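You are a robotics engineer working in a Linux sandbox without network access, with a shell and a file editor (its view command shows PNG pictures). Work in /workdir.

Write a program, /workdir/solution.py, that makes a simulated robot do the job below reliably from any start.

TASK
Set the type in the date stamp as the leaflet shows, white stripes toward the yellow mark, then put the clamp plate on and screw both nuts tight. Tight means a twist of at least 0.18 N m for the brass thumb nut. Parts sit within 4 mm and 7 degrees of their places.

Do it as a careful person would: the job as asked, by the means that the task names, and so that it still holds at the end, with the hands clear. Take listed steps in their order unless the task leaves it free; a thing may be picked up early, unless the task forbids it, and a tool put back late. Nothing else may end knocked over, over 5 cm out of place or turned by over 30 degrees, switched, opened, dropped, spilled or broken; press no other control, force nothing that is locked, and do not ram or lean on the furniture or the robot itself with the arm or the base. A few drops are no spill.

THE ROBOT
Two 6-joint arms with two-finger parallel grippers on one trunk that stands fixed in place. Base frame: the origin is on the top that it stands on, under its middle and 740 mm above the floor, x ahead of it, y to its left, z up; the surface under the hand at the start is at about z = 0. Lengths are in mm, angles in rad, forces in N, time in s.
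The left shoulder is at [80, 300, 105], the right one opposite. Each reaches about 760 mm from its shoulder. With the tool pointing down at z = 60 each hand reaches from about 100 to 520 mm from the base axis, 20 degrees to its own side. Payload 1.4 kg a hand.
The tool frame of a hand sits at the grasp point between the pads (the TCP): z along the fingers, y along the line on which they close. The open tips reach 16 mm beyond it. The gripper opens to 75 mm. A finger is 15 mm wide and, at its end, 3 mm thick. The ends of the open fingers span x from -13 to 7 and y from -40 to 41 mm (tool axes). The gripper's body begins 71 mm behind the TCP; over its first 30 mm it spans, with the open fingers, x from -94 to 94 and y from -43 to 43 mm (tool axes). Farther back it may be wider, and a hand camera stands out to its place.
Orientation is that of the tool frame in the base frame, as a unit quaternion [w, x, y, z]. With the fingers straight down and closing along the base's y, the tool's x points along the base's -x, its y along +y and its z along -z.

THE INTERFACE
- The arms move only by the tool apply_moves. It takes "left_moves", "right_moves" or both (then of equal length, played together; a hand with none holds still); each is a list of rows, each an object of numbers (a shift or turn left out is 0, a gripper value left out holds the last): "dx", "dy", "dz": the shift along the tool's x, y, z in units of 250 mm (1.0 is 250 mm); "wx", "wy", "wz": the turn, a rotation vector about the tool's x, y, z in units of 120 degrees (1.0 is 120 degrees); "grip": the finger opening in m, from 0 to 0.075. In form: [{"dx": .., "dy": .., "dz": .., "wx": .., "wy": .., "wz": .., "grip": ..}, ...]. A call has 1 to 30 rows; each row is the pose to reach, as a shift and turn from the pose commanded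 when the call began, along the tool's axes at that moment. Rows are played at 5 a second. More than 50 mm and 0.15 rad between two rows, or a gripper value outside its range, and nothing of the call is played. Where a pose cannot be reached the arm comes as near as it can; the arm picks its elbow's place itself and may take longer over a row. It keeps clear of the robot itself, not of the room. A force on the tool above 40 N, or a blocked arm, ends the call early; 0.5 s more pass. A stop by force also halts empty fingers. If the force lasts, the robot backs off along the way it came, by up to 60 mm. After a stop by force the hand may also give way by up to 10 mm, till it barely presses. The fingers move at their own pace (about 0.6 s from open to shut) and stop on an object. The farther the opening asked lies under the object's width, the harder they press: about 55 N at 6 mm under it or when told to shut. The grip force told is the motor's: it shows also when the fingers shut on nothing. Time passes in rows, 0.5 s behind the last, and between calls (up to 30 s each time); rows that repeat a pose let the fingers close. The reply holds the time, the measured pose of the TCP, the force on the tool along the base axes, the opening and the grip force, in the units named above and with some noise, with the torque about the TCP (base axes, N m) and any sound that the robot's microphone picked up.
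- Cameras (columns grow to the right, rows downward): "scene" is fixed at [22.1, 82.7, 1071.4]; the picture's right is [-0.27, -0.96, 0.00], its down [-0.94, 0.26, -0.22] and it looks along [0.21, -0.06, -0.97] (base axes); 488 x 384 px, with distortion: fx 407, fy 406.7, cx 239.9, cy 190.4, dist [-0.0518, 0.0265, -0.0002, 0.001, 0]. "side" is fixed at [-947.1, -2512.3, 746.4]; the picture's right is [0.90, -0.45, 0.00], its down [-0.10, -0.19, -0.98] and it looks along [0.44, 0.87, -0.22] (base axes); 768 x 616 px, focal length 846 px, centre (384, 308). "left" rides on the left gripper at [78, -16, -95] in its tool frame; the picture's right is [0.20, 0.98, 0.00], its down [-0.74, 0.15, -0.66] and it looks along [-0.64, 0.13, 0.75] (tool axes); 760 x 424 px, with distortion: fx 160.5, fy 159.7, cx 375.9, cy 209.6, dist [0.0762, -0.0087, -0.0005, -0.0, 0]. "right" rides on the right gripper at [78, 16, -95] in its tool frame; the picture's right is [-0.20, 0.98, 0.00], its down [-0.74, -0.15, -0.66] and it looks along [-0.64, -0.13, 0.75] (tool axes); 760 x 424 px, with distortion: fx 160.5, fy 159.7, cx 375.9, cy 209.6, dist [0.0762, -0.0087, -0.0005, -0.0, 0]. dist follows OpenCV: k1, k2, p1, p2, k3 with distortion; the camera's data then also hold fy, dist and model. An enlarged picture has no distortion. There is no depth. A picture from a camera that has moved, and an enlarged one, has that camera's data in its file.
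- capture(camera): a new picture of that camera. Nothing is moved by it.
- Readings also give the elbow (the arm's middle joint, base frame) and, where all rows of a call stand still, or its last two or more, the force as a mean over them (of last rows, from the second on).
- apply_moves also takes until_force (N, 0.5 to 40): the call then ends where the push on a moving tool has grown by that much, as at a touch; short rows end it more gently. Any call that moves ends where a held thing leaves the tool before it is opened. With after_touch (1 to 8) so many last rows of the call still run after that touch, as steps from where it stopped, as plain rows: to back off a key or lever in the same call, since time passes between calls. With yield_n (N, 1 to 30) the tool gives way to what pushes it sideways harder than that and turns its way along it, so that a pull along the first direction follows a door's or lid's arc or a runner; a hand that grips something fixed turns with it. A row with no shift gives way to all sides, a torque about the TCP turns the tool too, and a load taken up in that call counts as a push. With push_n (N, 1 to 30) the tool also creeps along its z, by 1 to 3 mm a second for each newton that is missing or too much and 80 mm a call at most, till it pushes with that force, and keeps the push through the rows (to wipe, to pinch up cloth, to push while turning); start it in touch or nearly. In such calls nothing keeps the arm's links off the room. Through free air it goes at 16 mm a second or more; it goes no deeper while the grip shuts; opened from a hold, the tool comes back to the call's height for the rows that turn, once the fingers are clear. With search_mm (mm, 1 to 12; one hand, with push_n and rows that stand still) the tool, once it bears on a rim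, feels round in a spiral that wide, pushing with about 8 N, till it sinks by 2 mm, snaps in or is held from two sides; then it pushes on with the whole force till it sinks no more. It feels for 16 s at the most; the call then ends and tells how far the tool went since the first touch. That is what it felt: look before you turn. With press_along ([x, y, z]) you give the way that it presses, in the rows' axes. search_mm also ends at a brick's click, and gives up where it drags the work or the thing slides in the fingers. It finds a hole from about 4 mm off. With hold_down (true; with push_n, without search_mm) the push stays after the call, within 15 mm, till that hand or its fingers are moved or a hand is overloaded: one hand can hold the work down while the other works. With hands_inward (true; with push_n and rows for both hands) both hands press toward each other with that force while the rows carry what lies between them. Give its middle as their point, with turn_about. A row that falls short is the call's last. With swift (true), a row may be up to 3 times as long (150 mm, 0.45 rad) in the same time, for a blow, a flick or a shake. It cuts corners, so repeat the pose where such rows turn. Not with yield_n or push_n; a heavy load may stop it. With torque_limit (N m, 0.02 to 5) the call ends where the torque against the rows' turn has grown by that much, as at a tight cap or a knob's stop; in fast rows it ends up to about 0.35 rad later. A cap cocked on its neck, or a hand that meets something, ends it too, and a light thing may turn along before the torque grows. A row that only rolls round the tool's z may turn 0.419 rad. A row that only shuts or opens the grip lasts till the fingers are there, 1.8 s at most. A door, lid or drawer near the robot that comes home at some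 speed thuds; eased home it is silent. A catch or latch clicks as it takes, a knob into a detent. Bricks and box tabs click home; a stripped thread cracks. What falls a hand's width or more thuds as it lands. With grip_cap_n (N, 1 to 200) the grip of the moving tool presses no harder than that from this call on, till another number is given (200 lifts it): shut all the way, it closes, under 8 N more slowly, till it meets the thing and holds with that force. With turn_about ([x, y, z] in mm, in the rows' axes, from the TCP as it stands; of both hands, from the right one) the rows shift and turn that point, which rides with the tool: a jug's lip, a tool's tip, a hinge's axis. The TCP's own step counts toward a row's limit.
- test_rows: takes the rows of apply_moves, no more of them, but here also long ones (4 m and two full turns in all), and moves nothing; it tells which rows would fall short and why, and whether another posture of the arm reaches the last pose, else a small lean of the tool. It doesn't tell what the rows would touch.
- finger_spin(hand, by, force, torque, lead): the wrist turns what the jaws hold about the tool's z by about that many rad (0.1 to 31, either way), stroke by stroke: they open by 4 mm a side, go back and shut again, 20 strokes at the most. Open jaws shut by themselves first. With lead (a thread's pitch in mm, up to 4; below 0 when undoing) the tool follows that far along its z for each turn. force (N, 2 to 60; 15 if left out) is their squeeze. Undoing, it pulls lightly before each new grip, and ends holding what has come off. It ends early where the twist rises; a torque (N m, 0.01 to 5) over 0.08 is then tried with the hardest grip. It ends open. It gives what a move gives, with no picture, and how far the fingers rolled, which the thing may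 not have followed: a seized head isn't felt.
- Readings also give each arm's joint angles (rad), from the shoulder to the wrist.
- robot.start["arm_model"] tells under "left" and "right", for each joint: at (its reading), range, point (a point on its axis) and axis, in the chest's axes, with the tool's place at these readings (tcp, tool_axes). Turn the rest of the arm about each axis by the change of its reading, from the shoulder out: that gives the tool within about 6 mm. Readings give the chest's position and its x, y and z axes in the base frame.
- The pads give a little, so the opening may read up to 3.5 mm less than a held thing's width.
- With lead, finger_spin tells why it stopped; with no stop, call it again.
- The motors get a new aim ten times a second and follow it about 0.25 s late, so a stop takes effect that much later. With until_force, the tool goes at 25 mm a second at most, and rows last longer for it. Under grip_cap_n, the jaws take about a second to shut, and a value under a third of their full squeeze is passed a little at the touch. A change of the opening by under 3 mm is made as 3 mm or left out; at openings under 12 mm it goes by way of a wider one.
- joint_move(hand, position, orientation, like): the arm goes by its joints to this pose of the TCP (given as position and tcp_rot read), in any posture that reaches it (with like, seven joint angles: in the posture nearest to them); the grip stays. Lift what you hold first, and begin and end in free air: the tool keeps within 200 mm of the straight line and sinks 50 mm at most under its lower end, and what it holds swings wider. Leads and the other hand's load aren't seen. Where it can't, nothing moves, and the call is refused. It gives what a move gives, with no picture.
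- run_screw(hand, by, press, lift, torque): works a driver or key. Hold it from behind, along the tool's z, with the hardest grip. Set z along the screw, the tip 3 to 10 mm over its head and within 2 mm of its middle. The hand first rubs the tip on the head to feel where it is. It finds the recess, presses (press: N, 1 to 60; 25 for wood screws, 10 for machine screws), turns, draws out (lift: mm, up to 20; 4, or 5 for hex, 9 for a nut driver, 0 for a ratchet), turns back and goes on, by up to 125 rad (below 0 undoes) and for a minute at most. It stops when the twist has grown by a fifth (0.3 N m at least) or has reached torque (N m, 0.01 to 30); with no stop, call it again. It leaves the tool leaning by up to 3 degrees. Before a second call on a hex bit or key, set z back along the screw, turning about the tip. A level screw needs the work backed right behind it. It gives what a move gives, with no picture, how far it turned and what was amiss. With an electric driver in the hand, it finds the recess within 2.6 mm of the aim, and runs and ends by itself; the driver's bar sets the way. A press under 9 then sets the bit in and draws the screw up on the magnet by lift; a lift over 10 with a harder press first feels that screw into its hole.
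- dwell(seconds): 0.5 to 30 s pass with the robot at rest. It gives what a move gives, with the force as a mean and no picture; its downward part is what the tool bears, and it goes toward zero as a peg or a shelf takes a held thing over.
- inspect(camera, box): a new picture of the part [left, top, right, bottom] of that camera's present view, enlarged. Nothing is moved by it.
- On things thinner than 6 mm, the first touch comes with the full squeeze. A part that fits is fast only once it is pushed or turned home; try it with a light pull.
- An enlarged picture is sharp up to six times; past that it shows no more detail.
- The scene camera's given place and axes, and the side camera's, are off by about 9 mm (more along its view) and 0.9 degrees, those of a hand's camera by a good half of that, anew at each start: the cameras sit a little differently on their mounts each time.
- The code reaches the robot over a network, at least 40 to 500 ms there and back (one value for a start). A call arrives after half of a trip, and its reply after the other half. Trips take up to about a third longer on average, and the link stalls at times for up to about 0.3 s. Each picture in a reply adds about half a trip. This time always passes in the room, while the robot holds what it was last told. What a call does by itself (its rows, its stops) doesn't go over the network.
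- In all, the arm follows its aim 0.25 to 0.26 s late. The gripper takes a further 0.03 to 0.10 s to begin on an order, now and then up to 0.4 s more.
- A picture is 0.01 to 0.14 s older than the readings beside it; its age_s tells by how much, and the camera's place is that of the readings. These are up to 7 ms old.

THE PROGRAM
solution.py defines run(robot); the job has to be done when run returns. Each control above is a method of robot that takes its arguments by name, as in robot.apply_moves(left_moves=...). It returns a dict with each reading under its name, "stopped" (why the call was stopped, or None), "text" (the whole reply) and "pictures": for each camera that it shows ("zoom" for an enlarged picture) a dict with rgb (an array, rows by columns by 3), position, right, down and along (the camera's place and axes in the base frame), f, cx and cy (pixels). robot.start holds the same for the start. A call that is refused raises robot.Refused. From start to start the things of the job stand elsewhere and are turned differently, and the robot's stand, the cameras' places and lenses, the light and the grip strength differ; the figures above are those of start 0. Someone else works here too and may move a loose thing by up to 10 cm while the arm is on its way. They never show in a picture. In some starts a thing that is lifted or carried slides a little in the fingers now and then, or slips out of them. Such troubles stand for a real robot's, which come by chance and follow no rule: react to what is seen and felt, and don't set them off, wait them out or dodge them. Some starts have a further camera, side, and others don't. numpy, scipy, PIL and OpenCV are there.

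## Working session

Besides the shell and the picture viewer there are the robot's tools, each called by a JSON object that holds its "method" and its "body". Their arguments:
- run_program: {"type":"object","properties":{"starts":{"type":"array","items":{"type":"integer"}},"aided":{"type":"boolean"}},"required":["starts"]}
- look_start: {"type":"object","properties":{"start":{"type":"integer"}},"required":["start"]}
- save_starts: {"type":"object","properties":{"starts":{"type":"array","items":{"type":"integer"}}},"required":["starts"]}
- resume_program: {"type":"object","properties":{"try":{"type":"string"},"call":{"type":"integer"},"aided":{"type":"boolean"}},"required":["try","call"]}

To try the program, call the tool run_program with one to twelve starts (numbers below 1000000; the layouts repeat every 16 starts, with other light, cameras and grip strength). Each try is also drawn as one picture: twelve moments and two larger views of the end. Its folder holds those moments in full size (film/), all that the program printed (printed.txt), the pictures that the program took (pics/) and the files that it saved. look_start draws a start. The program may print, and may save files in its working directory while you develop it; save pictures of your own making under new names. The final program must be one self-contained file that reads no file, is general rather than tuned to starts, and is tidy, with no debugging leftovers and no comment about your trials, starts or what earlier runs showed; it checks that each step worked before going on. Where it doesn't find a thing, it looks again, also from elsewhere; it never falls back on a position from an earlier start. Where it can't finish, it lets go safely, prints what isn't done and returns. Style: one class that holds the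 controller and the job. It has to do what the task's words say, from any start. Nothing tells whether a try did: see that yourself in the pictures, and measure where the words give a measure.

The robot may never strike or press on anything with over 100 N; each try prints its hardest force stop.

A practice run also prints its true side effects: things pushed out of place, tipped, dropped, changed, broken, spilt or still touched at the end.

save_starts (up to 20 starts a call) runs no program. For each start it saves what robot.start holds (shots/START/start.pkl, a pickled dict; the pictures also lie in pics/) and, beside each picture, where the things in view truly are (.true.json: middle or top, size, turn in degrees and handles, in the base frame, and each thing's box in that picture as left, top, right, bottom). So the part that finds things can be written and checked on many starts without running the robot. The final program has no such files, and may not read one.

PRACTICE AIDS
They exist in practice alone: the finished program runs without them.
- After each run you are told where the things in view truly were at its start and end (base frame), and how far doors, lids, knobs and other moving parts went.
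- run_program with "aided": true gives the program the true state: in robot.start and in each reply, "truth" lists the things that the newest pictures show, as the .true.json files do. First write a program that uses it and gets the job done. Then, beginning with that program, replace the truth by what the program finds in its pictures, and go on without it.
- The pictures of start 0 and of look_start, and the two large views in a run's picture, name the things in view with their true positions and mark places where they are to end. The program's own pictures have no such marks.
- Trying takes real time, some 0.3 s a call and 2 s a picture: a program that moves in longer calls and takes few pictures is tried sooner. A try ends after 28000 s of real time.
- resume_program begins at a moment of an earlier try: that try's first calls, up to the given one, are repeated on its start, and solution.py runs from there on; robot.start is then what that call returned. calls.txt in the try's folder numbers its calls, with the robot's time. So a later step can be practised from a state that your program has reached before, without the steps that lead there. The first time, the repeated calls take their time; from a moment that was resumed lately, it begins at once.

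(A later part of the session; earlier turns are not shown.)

View /workdir/v/a.png

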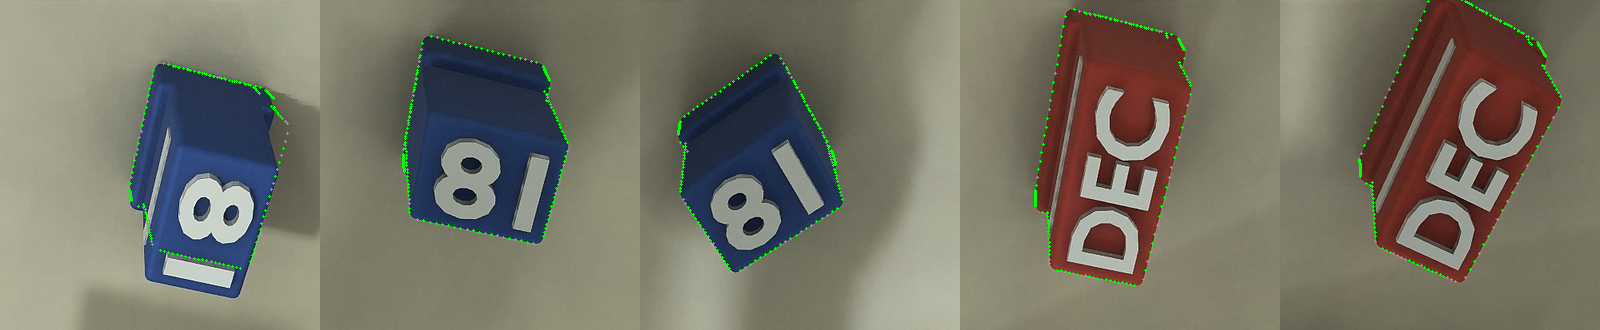

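```bash
cd /workdir && ls && cat dev.py
```

```text
__pycache__
dev.py
ev.py
kin1.py
m1.py
m2.py
mont.py
pics
runs
shots
solution.py
start0
tips.py
v
import numpy as np, pickle, time
from scipy.spatial.transform import Rotation as Rot
def quatR(q): return Rot.from_quat([q[1],q[2],q[3],q[0]]).as_matrix()
def Rquat(R):
    q=Rot.from_matrix(R).as_quat(); return [float(q[3]),float(q[0]),float(q[1]),float(q[2])]
def expm(v): return Rot.from_rotvec(v).as_matrix()
def logm(R): return Rot.from_matrix(R).as_rotvec()
def T(R,p):
    M=np.eye(4); M[:3,:3]=R; M[:3,3]=p; return M
def Rz(a): return expm([0,0,a])
DOWN=np.diag([-1.,1,-1])
class Arm:
    def __init__(s,m,chest):
        k=[0,1,3,4,5,6]
        s.at=np.array(m['at'])[k]; s.pt=np.array(m['point'])[k]+chest; s.ax=np.array(m['axis'])[k]
        s.ax/=np.linalg.norm(s.ax,axis=1)[:,None]
        s.rng=np.array(m['range'])[k]
        U,_,V=np.linalg.svd(np.array(m['tool_axes']).T)
        s.T0=T(U@V,np.array(m['tcp'])+chest)
    def fk(s,q,jac=False):
        M=np.eye(4); A=[];P=[]
        for i in range(6):
            A.append(M[:3,:3]@s.ax[i]); P.append(M[:3,:3]@s.pt[i]+M[:3,3])
            R=expm(s.ax[i]*(q[i]-s.at[i])); M=M@T(R,s.pt[i]-R@s.pt[i])
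        M=M@s.T0
        if jac:
            A=np.array(A);P=np.array(P)
            return M,np.vstack([np.cross(A,M[:3,3]-P).T,A.T]),P
        return M
    def ik(s,M,q):
        q=np.array(q,float)
        for _ in range(60):
            F,J,_p=s.fk(q,True)
            e=np.r_[M[:3,3]-F[:3,3],200*logm(M[:3,:3]@F[:3,:3].T)]
            if np.abs(e).max()<1e-3: break
            J[3:]*=200
            d=np.linalg.solve(J.T@J+np.eye(6)*4,J.T@e); d*=min(1,.4/np.abs(d).max())
            q=np.clip(q+d,s.rng[:,0],s.rng[:,1])
        return q,np.abs(e).max()
class Dev:
    def __init__(s,robot):
        s.r=robot; s.log=[]; s.last=robot.start
        s.arm={h:Arm(robot.start['arm_model'][h],np.array([0,0,105.])) for h in('left','right')}
        s.cmd={h:s.pose(h) for h in s.arm}
        s.log.append(('start',{},robot.start,dict(s.cmd),''))
    def pose(s,h): return T(quatR(s.last[h+'_tcp_rot']),s.last[h+'_position'])
    def q(s,h): return np.array(s.last[h+'_joint angles'])[[0,1,3,4,5,6]]
    def call(s,name,tag='',**kw):
        t=time.time(); r=getattr(s.r,name)(**kw)
        if 'left_position' in r: s.last=r
        r['_wall']=time.time()-t
        s.log.append((name,kw,r,dict(s.cmd),tag)); return r
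    def jmove(s,h,M,tag=''):
        s.cmd[h]=M.copy()
        return s.call('joint_move',tag,hand=h,position=[float(x) for x in M[:3,3]],orientation=Rquat(M[:3,:3]))
    def rows(s,h,Ms,grip=None,tag='',**kw):
        rows=[]; I=np.linalg.inv(s.cmd[h])
        for M in Ms:
            D=I@M; w=logm(D[:3,:3])/np.radians(120); d=D[:3,3]/250
            row=dict(dx=d[0],dy=d[1],dz=d[2],wx=w[0],wy=w[1],wz=w[2])
            if grip is not None: row['grip']=grip/1000
            rows.append({k:float(v) for k,v in row.items()})
        s.cmd[h]=Ms[-1].copy()
        return s.call('apply_moves',tag,**{h+'_moves':rows},**kw)
    def line(s,h,M,step=30,hold=0,**kw):
        A=s.cmd[h]; w=logm(A[:3,:3].T@M[:3,:3]); d=M[:3,3]-A[:3,3]
        n=int(max(1,np.ceil(np.linalg.norm(d)/step),np.ceil(np.linalg.norm(w)/.14)))
        return s.rows(h,[T(A[:3,:3]@expm(w*k/n),A[:3,3]+d*k/n) for k in range(1,n+1)]+[M]*hold,**kw)
    def save(s): pickle.dump(s.log,open('log.pkl','wb'))
def project(pic,P):
    P=np.asarray(P,float)-pic['position']
    z=P@pic['along']; x=P@pic['right']/z; y=P@pic['down']/z
    if 'dist' in pic:
        k1,k2,p1,p2,k3=pic['dist']; r=x*x+y*y; g=1+r*(k1+r*(k2+r*k3))
        x,y=x*g+2*p1*x*y+p2*(r+2*x*x),y*g+p1*(r+2*y*y)+2*p2*x*y
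    return np.stack([pic['f']*x+pic['cx'],pic.get('fy',pic['f'])*y+pic['cy']],-1)
def zoom(d,h,P,z,tag=''):
    pic=d.call('capture',camera=h)['pictures'][h]
    u=project(pic,P); w,hh=380/z,212/z
    u=np.clip(u,[w,hh],[760-w,424-hh])
    return d.call('inspect',tag,camera=h,box=[int(u[0]-w),int(u[1]-hh),int(u[0]+w),int(u[1]+hh)])
SG={'left':np.array([-1,1,1,1,1,-1.]),'right':np.array([1,1,1,1,-1,1.])}
def aik(h,M):
    """analytic IK -> joint readings or None"""
    R=M[:3,:3]; C=M[:3,3]-166.3*R[:,2]-44*R[:,0]-[60,300 if h=='left' else -300,105]
    a=np.arctan2(C[1],C[0]); Q=Rz(-a)@R; z=Q[:,2]
    t5=np.arcsin(np.clip(z[1],-1,1)); ph=np.arctan2(-z[2],z[0])
    r=np.hypot(C[0],C[1])-20-73.95*np.cos(ph); hh=C[2]+73.95*np.sin(ph)
    l1,l2,b=264.,np.hypot(245,60),np.arctan2(60,245); D=np.hypot(r,hh)
    if D>l1+l2-1: return None
    e1=np.arctan2(hh,r)+np.arccos(np.clip((l1*l1+D*D-l2*l2)/(2*l1*D),-1,1))
    e2=np.arctan2(hh-l1*np.sin(e1),r-l1*np.cos(e1))
    t2=np.pi/2-e1; t3=b-e2-t2; t4=ph-t2-t3
    X=(expm([0,ph,0])@Rz(t5)).T@Q[:,0]; t6=np.arctan2(X[1],-X[2])
    return SG[h]*np.array([a,t2,t3,t4,t5,t6])+[0,0,np.pi/2,0,np.pi/2,0]
def ok(d,h,M,m=.02):
    q=aik(h,M)
    return q is not None and np.all(q>d.arm[h].rng[:,0]+m) and np.all(q<d.arm[h].rng[:,1]-m)
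def jpath(d,h,Ms,grip=None,speed=1,**kw):
    q0=aik(h,d.cmd[h]); out=[]
    for M in Ms:
        q1=aik(h,M); assert ok(d,h,M,0),(M,q1)
        n=1
        while True:
            P=[d.arm[h].fk(q0+(q1-q0)*k/n) for k in range(n+1)]
            if all(np.linalg.norm(a[:3,3]-b[:3,3])<40*speed and np.linalg.norm(logm(a[:3,:3].T@b[:3,:3]))<.14*speed for a,b in zip(P,P[1:])): break
            n+=1
        out+=P[1:]; q0=q1
    for i in range(0,len(out),30): r=d.rows(h,out[i:i+30],grip=grip,**kw)
    if 'out of reach' in r['text'] or r['stopped']: print('!!',r['stopped'],[l for l in r['text'].split('\n') if 'reach' in l])
    return r
```

```bash
cd /workdir && cat ev.py m2.py tips.py kin1.py solution.py mont.py
```

```text
import pickle,numpy as np,cv2
from dev import *
from scipy.optimize import least_squares
np.set_printoptions(precision=2,suppress=True,linewidth=170)
def camT(z):
    U,_,V=np.linalg.svd(np.array([z['right'],z['down'],z['along']]).T); return T(U@V,z['position'])
def proj(z,M,P):
    Q=P@M[:3,:3].T+M[:3,3]; return Q[:,:2]/Q[:,2:]*z['f']+[z['cx'],z['cy']],Q[:,2]
def samp(im,u):
    sh=u.shape[:-1]; u=u.reshape(sh[0],-1,2).astype(np.float32)
    return cv2.remap(im,u[...,0],u[...,1],cv2.INTER_LINEAR,borderMode=cv2.BORDER_REPLICATE).reshape(sh)
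def segs(d):
    h,a,yi,yo,w=d
    S=[]
    def rect(x0,x1,y0,y1,k):
        c=[(x0,y0),(x1,y0),(x1,y1),(x0,y1)]
        for i in range(4): S.append((np.r_[c[i],h],np.r_[c[(i+1)%4],h],k,int(np.hypot(*np.subtract(c0[k][i],c0[k][(i+1)%4]))/2)))
    c0={0:[(-122,-30),(122,-30),(122,30),(-122,30)],1:[(-66,0),(66,0),(66,20),(-66,20)]}
    rect(-122,122,-w,w,0); rect(-a,a,yi,yo,1); rect(-a,a,-yo,-yi,1)
    P=[];D=[];K=[]
    for A,B,k,n in S:
        t=(np.arange(n)+.5)/n; P.append(A+t[:,None]*(B-A)); D.append(np.tile((B-A)/np.linalg.norm(B-A),(n,1))); K+=[k]*n
    return np.vstack(P),np.vstack(D),np.array(K)
def measure(z,M,d,rad,use):
    P,D,K=segs(d); u,dep=proj(z,M,P); t=proj(z,M,P+D*.1)[0]-u; t/=np.linalg.norm(t,axis=1)[:,None]
    o=proj(z,M,P+np.c_[D[:,1],-D[:,0],0*K]*.1)[0]-u
    n=np.c_[t[:,1],-t[:,0]]; n*=np.sign((n*o).sum(1))[:,None]
    s=np.arange(-rad-3,rad+4); U=u[:,None,None]+n[:,None,None]*s[None,:,None,None]+t[:,None,None]*np.array([-2,0,2])[None,None,:,None]
    pc=samp(z['c'],U).mean(2); pl=samp(z['l'],U).mean(2); dark=samp(z['bad'],U).max(2)
    gc=pc[:,2:]-pc[:,:-2]; gl=np.abs(pl[:,2:]-pl[:,:-2])
    g=np.where(K[:,None]==0,gc/2.5,gl/4); g[dark[:,1:-1]>0]=0
    i=np.argmax(g[:,2:-2],1)+2; r=np.arange(len(i)); a,b,c=g[r,i-1],g[r,i],g[r,i+1]
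    off=s[1:-1][i]+np.clip(.5*(a-c)/np.minimum(a-2*b+c,-1e-6),-1,1)
    ok=(b>1)&(dep>10)&(u[:,0]>3)&(u[:,0]<756)&(u[:,1]>3)&(u[:,1]<418)&np.isin(K,use)&(a>0)&(c>0)
    return np.where(ok)[0],(u+n*off[:,None])[ok],n[ok]
def prep(z):
    f=cv2.GaussianBlur(z['rgb'].astype(np.float32),(0,0),1.0)
    z['c']=f[...,0]-f[...,2]; z['l']=f.mean(2)
    mx=f.max(2); mn=f.min(2)
    z['bad']=cv2.dilate(((z['l']<72)|((mx-mn)>.45*mx)).astype(np.float32),np.ones((5,5)))
def upd(M,x): return M@T(expm(x[3:]),x[:3])
def fit(z,M0,d):
    prep(z); P,D,K=segs(d); best=None
    l=z['c']/(z['l']+10); gx=cv2.GaussianBlur(cv2.Sobel(l,cv2.CV_32F,1,0),(0,0),3); gy=cv2.GaussianBlur(cv2.Sobel(l,cv2.CV_32F,0,1),(0,0),3)
    gx*=1-cv2.dilate(z['bad'],np.ones((9,9)));gy*=1-cv2.dilate(z['bad'],np.ones((9,9)))
    k=K==0
    for a in np.radians([-4,-2,0,2,4]):
      for dz in(-8,0,8):
        for x in range(-24,25,3):
            for y in range(-24,25,3):
                M=M0@T(Rz(a),[x,y,dz]); u,dep=proj(z,M,P[k][::3]); t=proj(z,M,P[k][::3]+D[k][::3]*.1)[0]-u; t/=np.linalg.norm(t,axis=1)[:,None]
                ins=(dep>10)&(u[:,0]>0)&(u[:,0]<759)&(u[:,1]>0)&(u[:,1]<421); ui=u[ins].astype(int)
                sc=np.clip(-gx[ui[:,1],ui[:,0]]*t[ins,1]+gy[ui[:,1],ui[:,0]]*t[ins,0],0,.2).sum()
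                if best is None or sc>best[0]: best=(sc,M)
    M=best[1]
    for rad,use in((20,[0]),(12,[0]),(6,[0]),(5,[0,1]),(3,[0,1])):
        i,v,n=measure(z,M,d,rad,use)
        def res(x):
            N=upd(M,x); E=np.linalg.inv(M0)@N
            return np.r_[((proj(z,N,P[i])[0]-v)*n).sum(1),E[:3,3]/30,logm(E[:3,:3])/.1]
        s=least_squares(res,np.zeros(6),loss='cauchy',f_scale=max(.5,rad/6)); M=upd(M,s.x)
    return M,(i,v,n),np.median(np.abs(s.fun)),np.sqrt(np.diag(np.linalg.inv(s.jac.T@s.jac)))
def draw(z,M,d,m=None):
    im=z['rgb'][...,::-1].copy(); P,D,K=segs(d); u,dep=proj(z,M,P)
    for p in u[dep>10]: cv2.circle(im,tuple(np.round(p).astype(int)),1,(0,0,255),-1)
    if m:
        for p in m[1]: cv2.circle(im,tuple(np.round(p).astype(int)),0,(0,255,0),-1)
    return im
if __name__=='__main__':
  import sys
  for run in sys.argv[1:]:
    L=pickle.load(open(f'runs/{run}/log.pkl','rb'))
    th={t['name']:t for t in L[0][2]['truth']}['type holder']; H=T(Rz(np.radians(th['yaw'])),th['centre'][:2]+[0]); h='right' if H[1,3]<0 else 'left'
    out=[]; d=[30,66.2,5,24.4,30.7]; ims=[]
    for n,kw,r,c,t in L:
        if 'left_position' in r: last=r
        if n=='inspect':
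            z=r['pictures']['zoom']; M0=np.linalg.inv(camT(z))@H
            M,m,e,sd=fit(z,M0,d); C=H@np.linalg.inv(M); E=C@np.linalg.inv(camT(z))
            print(t,len(m[0]),'%.2f'%e,C[:3,3]-z['position'],np.degrees(logm(E[:3,:3])),sd[:3],np.degrees(sd[3:]))
            if len(ims)<6: ims.append(draw(z,M,d,m))
            out.append(dict(z={k:v for k,v in z.items() if k not in('rgb','c','l','bad')},M=M,m=m,q=np.array(last[h+'_joint angles'])[[0,1,3,4,5,6]],qc=aik(h,c[h]),tag=t,e=e,sd=sd))
    pickle.dump((h,H,L[0][2]['arm_model'],out),open(f'v/{run}.pkl','wb'))
    from mont import mont; mont(ims,'v/a.png',2)
from ev import *
import glob,itertools
def boxedges(c,hf,r):
    E=[]
    for a in range(3):
        b,d=(a+1)%3,(a+2)%3
        for sb,sd in itertools.product((-1,1),repeat=2):
            I=np.eye(3); m=np.array(c,float)+I[b]*sb*(hf[b]-r)+I[d]*sd*(hf[d]-r)
            E.append((m,I[a],hf[a]-r-.5,I[b]*sb,I[d]*sd,r))
    return E
def contour(boxes,eye,n=12):
    P=[];D=[];N=[];ok=[]
    for bx in boxes:
        for m,a,l,n1,n2,r in boxedges(*bx):
            v=eye-m; v1,v2=v@n1,v@n2; dist=np.hypot(v1,v2); base=np.arctan2(v2,v1); dl=np.arccos(r/dist)
            c=[(x+np.pi-np.pi/4)%(2*np.pi)-np.pi for x in(base+dl,base-dl)]; th=min(c,key=abs); good=abs(th)<np.pi/4; th+=np.pi/4
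            nn=n1*np.cos(th)+n2*np.sin(th); t=np.linspace(-l,l,n)
            P.append(m+nn*r+t[:,None]*a); D.append(np.tile(a,(n,1))); N.append(np.tile(nn,(n,1))); ok+=[good]*n
    P,D,N,ok=np.vstack(P),np.vstack(D),np.vstack(N),np.array(ok)
    ray=P+N*.8-eye
    for c,hf,r in boxes:
        t1=(np.array(c)-hf+.35*r-eye)/ray; t2=(np.array(c)+hf-.35*r-eye)/ray
        ok&=~(np.minimum(t1,t2).max(1)<np.maximum(t1,t2).min(1))
    return P,D,N,ok
def meas(z,ch,M,boxes,rad,n=12):
    eye=np.linalg.inv(M)[:3,3]; P,D,N,ok=contour(boxes,eye,n)
    u,dep=proj(z,M,P); t=proj(z,M,P+D*.1)[0]-u; t/=np.linalg.norm(t,axis=1)[:,None]
    nn=np.c_[t[:,1],-t[:,0]]; nn*=np.sign((nn*(proj(z,M,P+N*.1)[0]-u)).sum(1))[:,None]
    s=np.arange(-rad-3,rad+4); U=u[:,None,None]+nn[:,None,None]*s[None,:,None,None]+t[:,None,None]*np.array([-1,0,1])[None,None,:,None]
    p=samp(ch,U).mean(2); g=p[:,:-2]-p[:,2:]
    i=np.argmax(g[:,2:-2],1)+2; r=np.arange(len(i)); a,b,c=g[r,i-1],g[r,i],g[r,i+1]
    off=s[1:-1][i]+np.clip(.5*(a-c)/np.minimum(a-2*b+c,-1e-6),-1,1); H,W=ch.shape
    ok&=(b>5)&(u[:,0]>5)&(u[:,0]<W-5)&(u[:,1]>5)&(u[:,1]<H-5)
    return np.where(ok)[0],(u+nn*off[:,None])[ok],nn[ok]
def chan(z,k):
    f=cv2.GaussianBlur(z['rgb'].astype(np.float32),(0,0),.8)
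    return {'red':f[...,0]-f[...,1]-.35*f.mean(2),'blue':f[...,2]-f[...,0]-.25*f.mean(2),'dark':-f.mean(2)}[k]
def centre(z,ch,M,boxes,k):
    f=cv2.GaussianBlur(z['rgb'].astype(np.float32),(0,0),1.5)
    m={'red':(f[...,0]-f[...,1])/(f[...,0]+f[...,1])>.3,'blue':(f[...,2]-f[...,0])/(f[...,2]+f[...,0])>.2,'dark':f.mean(2)<50}[k].astype(np.float32)
    t=np.zeros_like(m)
    for c,hf,r in boxes:
        cs=np.array(c)+np.array(list(itertools.product((-1,1),repeat=3)))*hf
        cv2.fillConvexPoly(t,cv2.convexHull(proj(z,M,cs)[0].astype(np.int32)),1)
    pad=200 if m.shape[1]>500 else 70
    sc=cv2.matchTemplate(cv2.copyMakeBorder(m-.3,pad,pad,pad,pad,cv2.BORDER_CONSTANT,value=0),t,cv2.TM_CCORR)
    j,i=np.unravel_index(sc.argmax(),sc.shape); u0,dep=proj(z,M,np.zeros((1,3)))
    M=M.copy(); M[:2,3]+=np.array([i-pad,j-pad])*dep[0]/z['f']; return M
def blk(L,d):
    wb,hf,ht,r,wf,dl=d
    return [([0,0,hf/2],np.array([L/2+dl,wf/2,hf/2]),r),([0,0,ht/2],np.array([L/2+dl,wb/2,ht/2]),r)]
def plate(L,d):
    a,yi,yo,t=d
    return [([(122+a)/2*s,0,t/2],np.array([(122-a)/2,29,t/2]),.01) for s in(-1,1)]+[([0,(29+yo)/2*s,t/2],np.array([122,(29-yo)/2,t/2]),.01) for s in(-1,1)]+[([0,0,t/2],np.array([122,yi,t/2]),.01)]
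def solve(views,model,d,sig,n=12):
    d=np.array(d,float)
    for rad in(14,8,4,3,3):
        A=np.diag(1/np.array(sig)**2)*0; g=np.zeros(len(d)); keep=[]; errs=[]
        for v in views:
            z,ch,L,M0=v['z'],v['ch'],v['L'],v['M0']
            m=v['m']=meas(z,ch,v['M'],model(L,d),rad,n)
            if len(m[0])<20: continue
            def res(x):
                M=upd(v['M'],x[:6]); E=np.linalg.inv(M0)@M
                P=contour(model(L,d+x[6:]),np.linalg.inv(v['M'])[:3,3],n)[0][m[0]]
                return np.r_[((proj(z,M,P)[0]-m[1])*m[2]).sum(1),E[:3,3]/v['s'][0],logm(E[:3,:3])/v['s'][1]]
            k=6+len(d); r=res(np.zeros(k)); J=np.array([(res(np.eye(k)[i]*1e-4)-r)/1e-4 for i in range(k)]).T
            w=np.ones(len(r))
            for _ in range(5):
                x=-np.linalg.solve(J[:,:6].T@(J[:,:6]*w[:,None]),J[:,:6].T@(w*r)); e=r+J[:,:6]@x; w[:-6]=1/(1+(e[:-6]/(rad/4))**2)
            errs.append(np.median(np.abs(e[:-6])))
            if errs[-1]>rad/3: v['M']=upd(v['M'],x); continue
            Hh=J.T@(J*w[:,None]); b=J.T@(w*r); I=np.linalg.inv(Hh[:6,:6])
            A+=Hh[6:,6:]-Hh[6:,:6]@I@Hh[:6,6:]; g+=b[6:]-Hh[6:,:6]@I@b[:6]; keep.append((v,I,Hh,b))
        A+=np.diag(1/np.array(sig)**2); dd=-np.linalg.solve(A,g)*(rad<14); d+=dd
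        for v,I,Hh,b in keep: v['M']=upd(v['M'],-I@(b[:6]+Hh[:6,6:]@dd))
        print(d,np.sqrt(np.diag(np.linalg.inv(A))),len(keep),np.median(errs))
    return d
LEN=dict(word=46,day=19,month=28,year=36)
if __name__=='__main__':
    V=[];VP=[]
    d0=[14,10,33,1,18,0]
    for f in sorted(glob.glob('runs/009*/log.pkl'))[:8]:
        L=pickle.load(open(f,'rb')); tr={t['name']:t for t in L[0][2]['truth']}
        for n,kw,r,c,t in L:
            if 'block' in t or 'plate' in t:
                z=r['pictures']['zoom']; th=tr[t]; M=np.linalg.inv(camT(z))@T(Rz(np.radians(th['yaw'])),th['centre'][:2]+[0])
                if 'block' in t:
                    k=t.split()[0]; ch=chan(z,k); Ln=LEN[t.split()[1]]; M=centre(z,ch,M,blk(Ln,d0),k); V.append(dict(z=z,ch=ch,L=Ln,M=M,M0=M,s=(5,.015)))
                else:
                    ch=chan(z,'dark'); M=centre(z,ch,M,plate(0,[66,7.5,22.5,8]),'dark'); VP.append(dict(z=z,ch=ch,L=0,M=M,M0=M,s=(8,.015)))
    print('plate'); solve(VP,plate,[66,7.5,22.5,8],[5,5,5,2],30)
    print('scene'); solve(V,blk,d0,[3,3,3,.5,3,1])
    L=pickle.load(open('runs/005_start1/log.pkl','rb')); Z=[r['pictures']['zoom'] for n,kw,r,c,t in L if n=='inspect']; V=[]
    for i,k,Ln,p,yaw in((0,'blue',19,[206,204],-26),(1,'blue',19,[206,204],-26),(2,'blue',19,[206,204],-26),(4,'red',28,[359,27],-131),(5,'red',28,[359,27],-131)):
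        z=Z[i]; M=np.linalg.inv(camT(z))@T(Rz(np.radians(yaw)),p+[0]); ch=chan(z,k); M=centre(z,ch,M,blk(Ln,d0),k); V.append(dict(z=z,ch=ch,L=Ln,M=M,M0=M,s=(10,.05)))
    print('hand'); d=solve(V,blk,d0,[3,3,3,.5,3,.01])
    ims=[]
    for v in V:
        im=v['z']['rgb'][...,::-1].copy(); P,D,N,ok=contour(blk(v['L'],d),np.linalg.inv(v['M'])[:3,3],20)
        for p in proj(v['z'],v['M'],P[ok])[0]: cv2.circle(im,tuple(np.round(p).astype(int)),1,(0,255,0),-1)
        ims.append(im[:330,200:520])
    from mont import mont; mont(ims,'v/a.png',5)
    pickle.dump((V,d),open('v/blk.pkl','wb'))
from ev import *
import glob
def apex(z,M,P):
    """far end of the dark finger near P"""
    im=cv2.GaussianBlur(z['rgb'].astype(np.float32).mean(2),(0,0),.8)
    u=proj(z,M,np.array([P,P+[0,0,1]]))[0]; return im,u
R_={}
for f in sorted(glob.glob('runs/009*/log.pkl')):
    L=pickle.load(open(f,'rb')); rows={}
    for n,kw,r,c,t in L:
        if 'left_position' in r: last=r
        if t in('left','right'):
            z=r['pictures']['zoom']; Tt=T(quatR(last[t+'_tcp_rot']),last[t+'_position']); M=np.linalg.inv(camT(z))@Tt; g=last[t+'_finger_gap']
            for sg in(-1,1):
                P=np.array([3,sg*(g/2+1),16.]); im,u=apex(z,M,P)
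                x0,y0=np.round(u[0]).astype(int); w=45
                sub=im[y0-w:y0+w,x0-w:x0+w]; th=(np.percentile(sub,3)+np.median(sub[:20]))/2
                m=(cv2.resize(sub,None,fx=4,fy=4,interpolation=cv2.INTER_LINEAR)<th).astype(np.uint8)
                nn,lab=cv2.connectedComponents(m); k=np.bincount(lab[-1][lab[-1]>0]).argmax() if lab[-1].any() else -1
                yy,xx=np.nonzero(lab==k)
                if not len(yy): continue
                d=proj(z,M,np.array([P,P+[1,0,0]]))[0]; d=(d[1]-d[0])/np.linalg.norm(d[1]-d[0])
                s=xx*d[0]+yy*d[1]; top=s>s.max()-12; c=np.array([xx[top].mean(),yy[top].mean()]); c+=d*(s.max()-c@d)
                c=(c+.5)/4-.5+[x0-w,y0-w]
                ray=np.linalg.inv(M)[:3,:3]@np.r_[(c-[z['cx'],z['cy']])/z['f'],1]; o=np.linalg.inv(M)[:3,3]
                rows.setdefault(t,[]).append((g,sg,o,ray/np.linalg.norm(ray)))
    for h,rs in rows.items():
        def res(x): return np.concatenate([np.cross(np.array([x[0],x[1]+sg*(g/2+x[3]),x[2]])-o,ray) for g,sg,o,ray in rs])
        s=least_squares(res,[3,0,16,1]); print(f[5:16],h,s.x,'%.2f'%np.abs(s.fun).max(),[r[0] for r in rs[::2]]); 
        if np.abs(s.fun).max()<.6: R_.setdefault(h,[]).append(s.x)
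for h in R_: print(h,np.mean(R_[h],0),np.std(R_[h],0))
import sys
from ev import *
from scipy.sparse import lil_matrix
for run in sys.argv[1:]:
    h,H,am,out=pickle.load(open(f'v/{run}.pkl','rb')); a=Arm(am[h],np.array([0,0,105.]))
    for i,o in enumerate(out):
        o['dq']=o['q']-out[i-1]['q']
        C=H@np.linalg.inv(o['M']); o['err']=np.degrees(logm((C@np.linalg.inv(camT(o['z'])))[:3,:3])); o['dp']=C[:3,3]-o['z']['position']
    med=np.median([o['err'] for o in out],0)
    G=[o for o in out if np.abs(o['err']-med).max()<3.5 and abs(o['dp'][2])<10 and o['e']<.36]
    Mt=np.linalg.inv(a.fk(G[0]['q']))@camT(G[0]['z'])
    for o in G: o['q2']=aik(h,camT(o['z'])@np.linalg.inv(Mt))
    N=len(G); print(run,N)
    def res(x):
        mt=upd(Mt,x[:6]); Hh=H@T(Rz(x[8]),[x[6],x[7],0]); P=segs(x[15:20])[0]; r=[x[:3]/5,x[3:6]/.01,x[6:8]/.4,[x[8]/.005],x[9:15]/.04,[(x[15]-30)/.1]]
        for i,o in enumerate(G):
            e=x[20+6*i:26+6*i]; M=np.linalg.inv(a.fk(o['q2']+x[9:15]+e)@mt)@Hh; j,v,n=o['m']
            r+=[((proj(o['z'],M,P[j[::2]])[0]-v[::2])*n[::2]).sum(1)*1.5,e/.012]
        return np.concatenate(r)
    x0=np.r_[np.zeros(15),30,66.2,5,24.4,30.7,np.zeros(6*N)]; m=len(res(x0)); S=lil_matrix((m,len(x0))); S[:,:20]=1; k=16
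    for i,o in enumerate(G): n=len(o['m'][0][::2])+6; S[k:k+n,20+6*i:26+6*i]=1; k+=n
    from scipy.optimize._numdiff import approx_derivative
    x=x0
    for it in range(14):
        r=res(x); J=approx_derivative(res,x,method='2-point',abs_step=1e-6,sparsity=S).toarray()
        w=1/(1+(r/(8 if it<3 else 1.))**2); pri=np.ones(m,bool); k=16
        for o in G: n=len(o['m'][0][::2]); pri[k:k+n]=False; k+=n+6
        w[pri]=1; x=x-np.linalg.solve(J.T@(J*w[:,None]),J.T@(w*r))
    print('mount',x[:3],np.degrees(x[3:6]),'holder',x[6:8],np.degrees(x[8]),'off',np.degrees(x[9:15]),'dims',x[15:20])
    for i,o in enumerate(G):
        print(o['tag'],np.degrees(x[20+6*i:26+6*i]),np.sign(o['dq']).astype(int),np.round((o['q']-o['qc'])*1000).astype(int),o['q'])
import sys,os,time; sys.path.insert(0,'/workdir')
from dev import *
def run(robot):
    d=Dev(robot); print(time.time())
    try:
        pic=robot.start['pictures']['scene']
        for t in robot.start['truth']:
            u=project(pic,t['centre']); z=6 if t['size'][0]<100 else (3 if t['size'][0]<300 else 1.7); w,hh=244/z,192/z
            u=np.clip(u,[w,hh],[488-w,384-hh])
            d.call('inspect',t['name'],camera='scene',box=[int(u[0]-w),int(u[1]-hh),int(u[0]+w),int(u[1]+hh)])
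        for g in (75,20):
            d.call('apply_moves',left_moves=[dict(grip=g/1000)]*3,right_moves=[dict(grip=g/1000)]*3)
            for h in ('left','right'): d.call('inspect',h,camera=h,box=[270,140,480,257])
    finally: d.save(); print(time.time())
import sys, cv2, numpy as np
def mont(files,out,cols=3,scale=1.0):
    ims=[cv2.imread(f) if isinstance(f,str) else f for f in files]
    ims=[cv2.resize(i,None,fx=scale,fy=scale,interpolation=cv2.INTER_AREA if scale<1 else cv2.INTER_CUBIC) for i in ims]
    H=max(i.shape[0] for i in ims); W=max(i.shape[1] for i in ims)
    rows=(len(ims)+cols-1)//cols
    M=np.zeros((rows*H,cols*W,3),np.uint8)
    for j,i in enumerate(ims):
        M[(j//cols)*H:(j//cols)*H+i.shape[0],(j%cols)*W:(j%cols)*W+i.shape[1]]=i
    cv2.imwrite(out,M)
if __name__=='__main__':
    mont(sys.argv[4:],sys.argv[1],int(sys.argv[2]),float(sys.argv[3]))
```

View /workdir/start0/pics/000_scene.png

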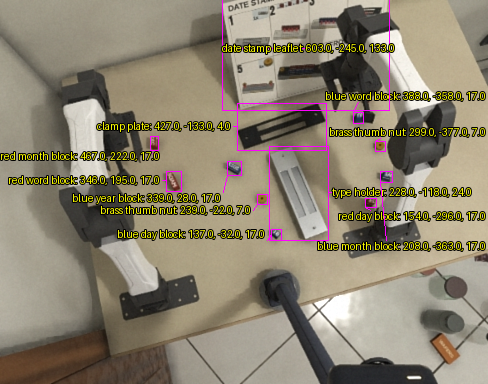

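```bash
cd /workdir && python3 mont.py v/all.png 4 1.0 $(for i in $(seq 0 15); do ls shots/$i/pics/*scene.png; done) && python3 - <<'E'
import pickle,json,glob,numpy as np
for i in range(16):
    f=glob.glob(f'shots/{i}/pics/*scene*.true.json')[0]
    t=json.load(open(f))
    if isinstance(t,dict): t=t.get('things',t)
    s=pickle.load(open(f'shots/{i}/start.pkl','rb'))
    print(i,list(s['pictures']),np.round(s['pictures']['scene']['position']),np.round(s['left_position']),np.round(s['right_position']))
    print('   ',' '.join('%s(%d,%d,%d)'%(''.join(w[0] for w in x['name'].split()[:2]),x['centre'][0],x['centre'][1],x['yaw']) for x in t))
E
```

```text
0 ['scene', 'right', 'left', 'side'] [  22.   83. 1071.] [398. 296. 106.] [ 396. -295.  120.]
    th(228,-118,6) rw(346,195,-168) rd(154,-296,-116) rm(467,222,-11) ry(442,-394,132) bw(388,-358,81) bd(137,-32,34) bm(208,-363,-119) by(339,28,-135) cp(427,-133,-85) bt(239,-22,37) bt(299,-377,62) ds(603,-245,-89)
1 ['scene', 'right', 'left', 'side'] [ 73. 138. 980.] [392. 296. 114.] [ 397. -296.  120.]
    th(214,-59,-4) rw(299,-159,-122) rd(301,-211,-173) rm(359,27,-131) ry(393,-255,-23) bw(424,-343,-167) bd(206,204,-26) bm(306,-273,-3) by(152,58,-90) cp(452,30,-103) bt(351,209,105) bt(352,-181,-179) ds(629,-50,-90)
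2 ['scene', 'right', 'left', 'side'] [ 625.  175. 1028.] [399. 295. 118.] [ 309. -296.  180.]
    th(317,164,-137) rw(428,401,-67) rd(276,-31,98) rm(245,226,117) ry(78,-110,161) bw(157,34,-109) bd(675,311,-40) bm(242,-106,-16) by(549,342,-140) cp(405,80,65) bt(482,258,69) bt(86,-37,28) ds(528,-63,-133)
3 ['scene', 'right', 'left', 'side'] [ 307.  271. 1041.] [399. 294. 114.] [ 386. -221.  120.]
    th(297,127,99) rw(583,-64,-137) rd(127,75,-154) rm(505,-55,-148) ry(486,-5,143) bw(468,103,99) bd(331,-36,157) bm(33,81,108) by(676,32,144) cp(345,-118,175) bt(524,-174,-98) bt(-7,-152,-97) ds(374,-349,-179)
4 ['scene', 'right', 'left', 'side'] [ 628.  427. 1366.] [397. 295. 126.] [ 297. -244.  126.]
    th(300,200,-141) rw(495,552,70) rd(80,54,-46) rm(543,298,-178) ry(213,-67,87) bw(263,-110,85) bd(484,333,-57) bm(69,-141,86) by(474,488,127) cp(412,177,-139) bt(420,434,153) bt(239,300,22) ds(546,69,-134)
5 ['scene', 'right', 'left', 'side'] [  72.  109. 1062.] [398. 295. 113.] [ 398. -296.  119.]
    th(145,49,69) rw(302,163,-30) rd(393,-324,100) rm(425,335,104) ry(491,-83,-75) bw(486,-335,98) bd(542,203,-84) bm(226,-338,18) by(467,41,-121) cp(387,-96,-84) bt(259,-53,19) bt(148,-290,-140) ds(629,-50,-90)
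6 ['scene', 'right', 'left', 'side'] [ 602.   89. 1000.] [397. 295. 132.] [ 308. -295.  180.]
    th(248,78,-135) rw(310,304,148) rd(123,-77,-58) rm(505,307,-94) ry(279,-194,-2) bw(128,206,62) bd(217,162,-175) bm(294,-53,17) by(533,264,-99) cp(390,77,-146) bt(424,445,110) bt(101,-114,137) ds(499,-59,-135)
7 ['scene', 'right', 'left', 'side'] [ 445.  274. 1034.] [397. 296. 112.] [ 387. -220.  120.]
    th(383,-32,-178) rw(651,-168,151) rd(194,-153,-83) rm(497,130,163) ry(91,24,91) bw(304,-192,-168) bd(317,137,40) bm(-11,-107,-124) by(634,89,-45) cp(414,-128,-179) bt(722,-10,-40) bt(206,-30,167) ds(382,-342,-177)
8 ['scene', 'right', 'left', 'side'] [ 234.  731. 1365.] [396. 295. 118.] [ 296. -244.  126.]
    th(252,220,-178) rw(345,345,-37) rd(269,-150,-23) rm(339,415,143) ry(413,317,-19) bw(145,26,-90) bd(536,379,-167) bm(194,-31,152) by(588,426,-28) cp(441,57,46) bt(527,290,-5) bt(293,16,-46) ds(551,-56,-135)
9 ['scene', 'right', 'left', 'side'] [ 56. -44. 996.] [398. 296. 109.] [ 295. -244.  127.]
    th(239,195,171) rw(407,290,118) rd(516,106,-95) rm(579,315,27) ry(307,-41,-63) bw(145,-122,-23) bd(445,327,71) bm(272,-83,94) by(660,355,-71) cp(412,111,-127) bt(522,226,13) bt(152,52,21) ds(551,-56,-135)
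10 ['scene', 'right', 'left', 'side'] [ 388.  -12. 1032.] [397. 296. 129.] [ 301. -243.  180.]
    th(264,221,50) rw(554,233,2) rd(304,111,35) rm(421,265,-147) ry(382,333,17) bw(214,25,72) bd(605,275,11) bm(162,68,-74) by(478,456,49) cp(433,122,41) bt(444,372,-178) bt(172,-30,164) ds(506,-30,-135)
11 ['scene', 'right', 'left', 'side'] [  84.  -50. 1396.] [394. 296. 116.] [ 398. -296.  119.]
    th(319,165,-91) rw(299,436,-69) rd(564,-104,165) rm(350,510,149) ry(486,-47,-132) bw(207,-209,-113) bd(414,340,74) bm(407,8,-143) by(183,207,-14) cp(417,180,83) bt(230,123,42) bt(493,212,117) ds(629,150,-90)
12 ['scene', 'right', 'left', 'side'] [ -34.   50. 1050.] [394. 295. 117.] [ 398. -295.  120.]
    th(116,-144,172) rw(150,-6,123) rd(168,-221,119) rm(135,120,163) ry(235,-321,-62) bw(345,-209,-148) bd(316,261,-150) bm(203,108,71) by(228,457,-54) cp(281,87,82) bt(390,326,-111) bt(284,-128,15) ds(529,50,-90)
13 ['scene', 'right', 'left', 'side'] [ 239.  406. 1440.] [396. 296. 137.] [ 301. -242.  180.]
    th(258,166,-135) rw(451,472,-43) rd(448,143,43) rm(198,364,-168) ry(141,59,164) bw(162,-107,89) bd(348,366,101) bm(287,-17,-113) by(392,292,133) cp(301,94,-133) bt(430,196,-24) bt(36,88,59) ds(480,-56,-135)
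14 ['scene', 'right', 'left', 'side'] [  -2.  398. 1382.] [397. 295. 110.] [ 308. -296.  181.]
    th(329,166,-135) rw(474,499,-97) rd(169,245,-35) rm(438,341,-10) ry(115,121,54) bw(239,-74,-125) bd(655,198,113) bm(264,-224,-110) by(270,394,-39) cp(372,88,-137) bt(604,442,-95) bt(313,274,135) ds(486,-55,-127)
15 ['scene', 'right', 'left', 'side'] [ 194.   73. 1087.] [397. 295. 134.] [ 309. -295.  182.]
    th(294,296,-65) rw(483,168,37) rd(111,-100,-27) rm(414,351,51) ry(89,140,142) bw(268,83,135) bd(460,314,-85) bm(217,222,76) by(676,283,94) cp(329,24,-127) bt(508,235,-58) bt(201,55,-67) ds(480,-57,-136)
```

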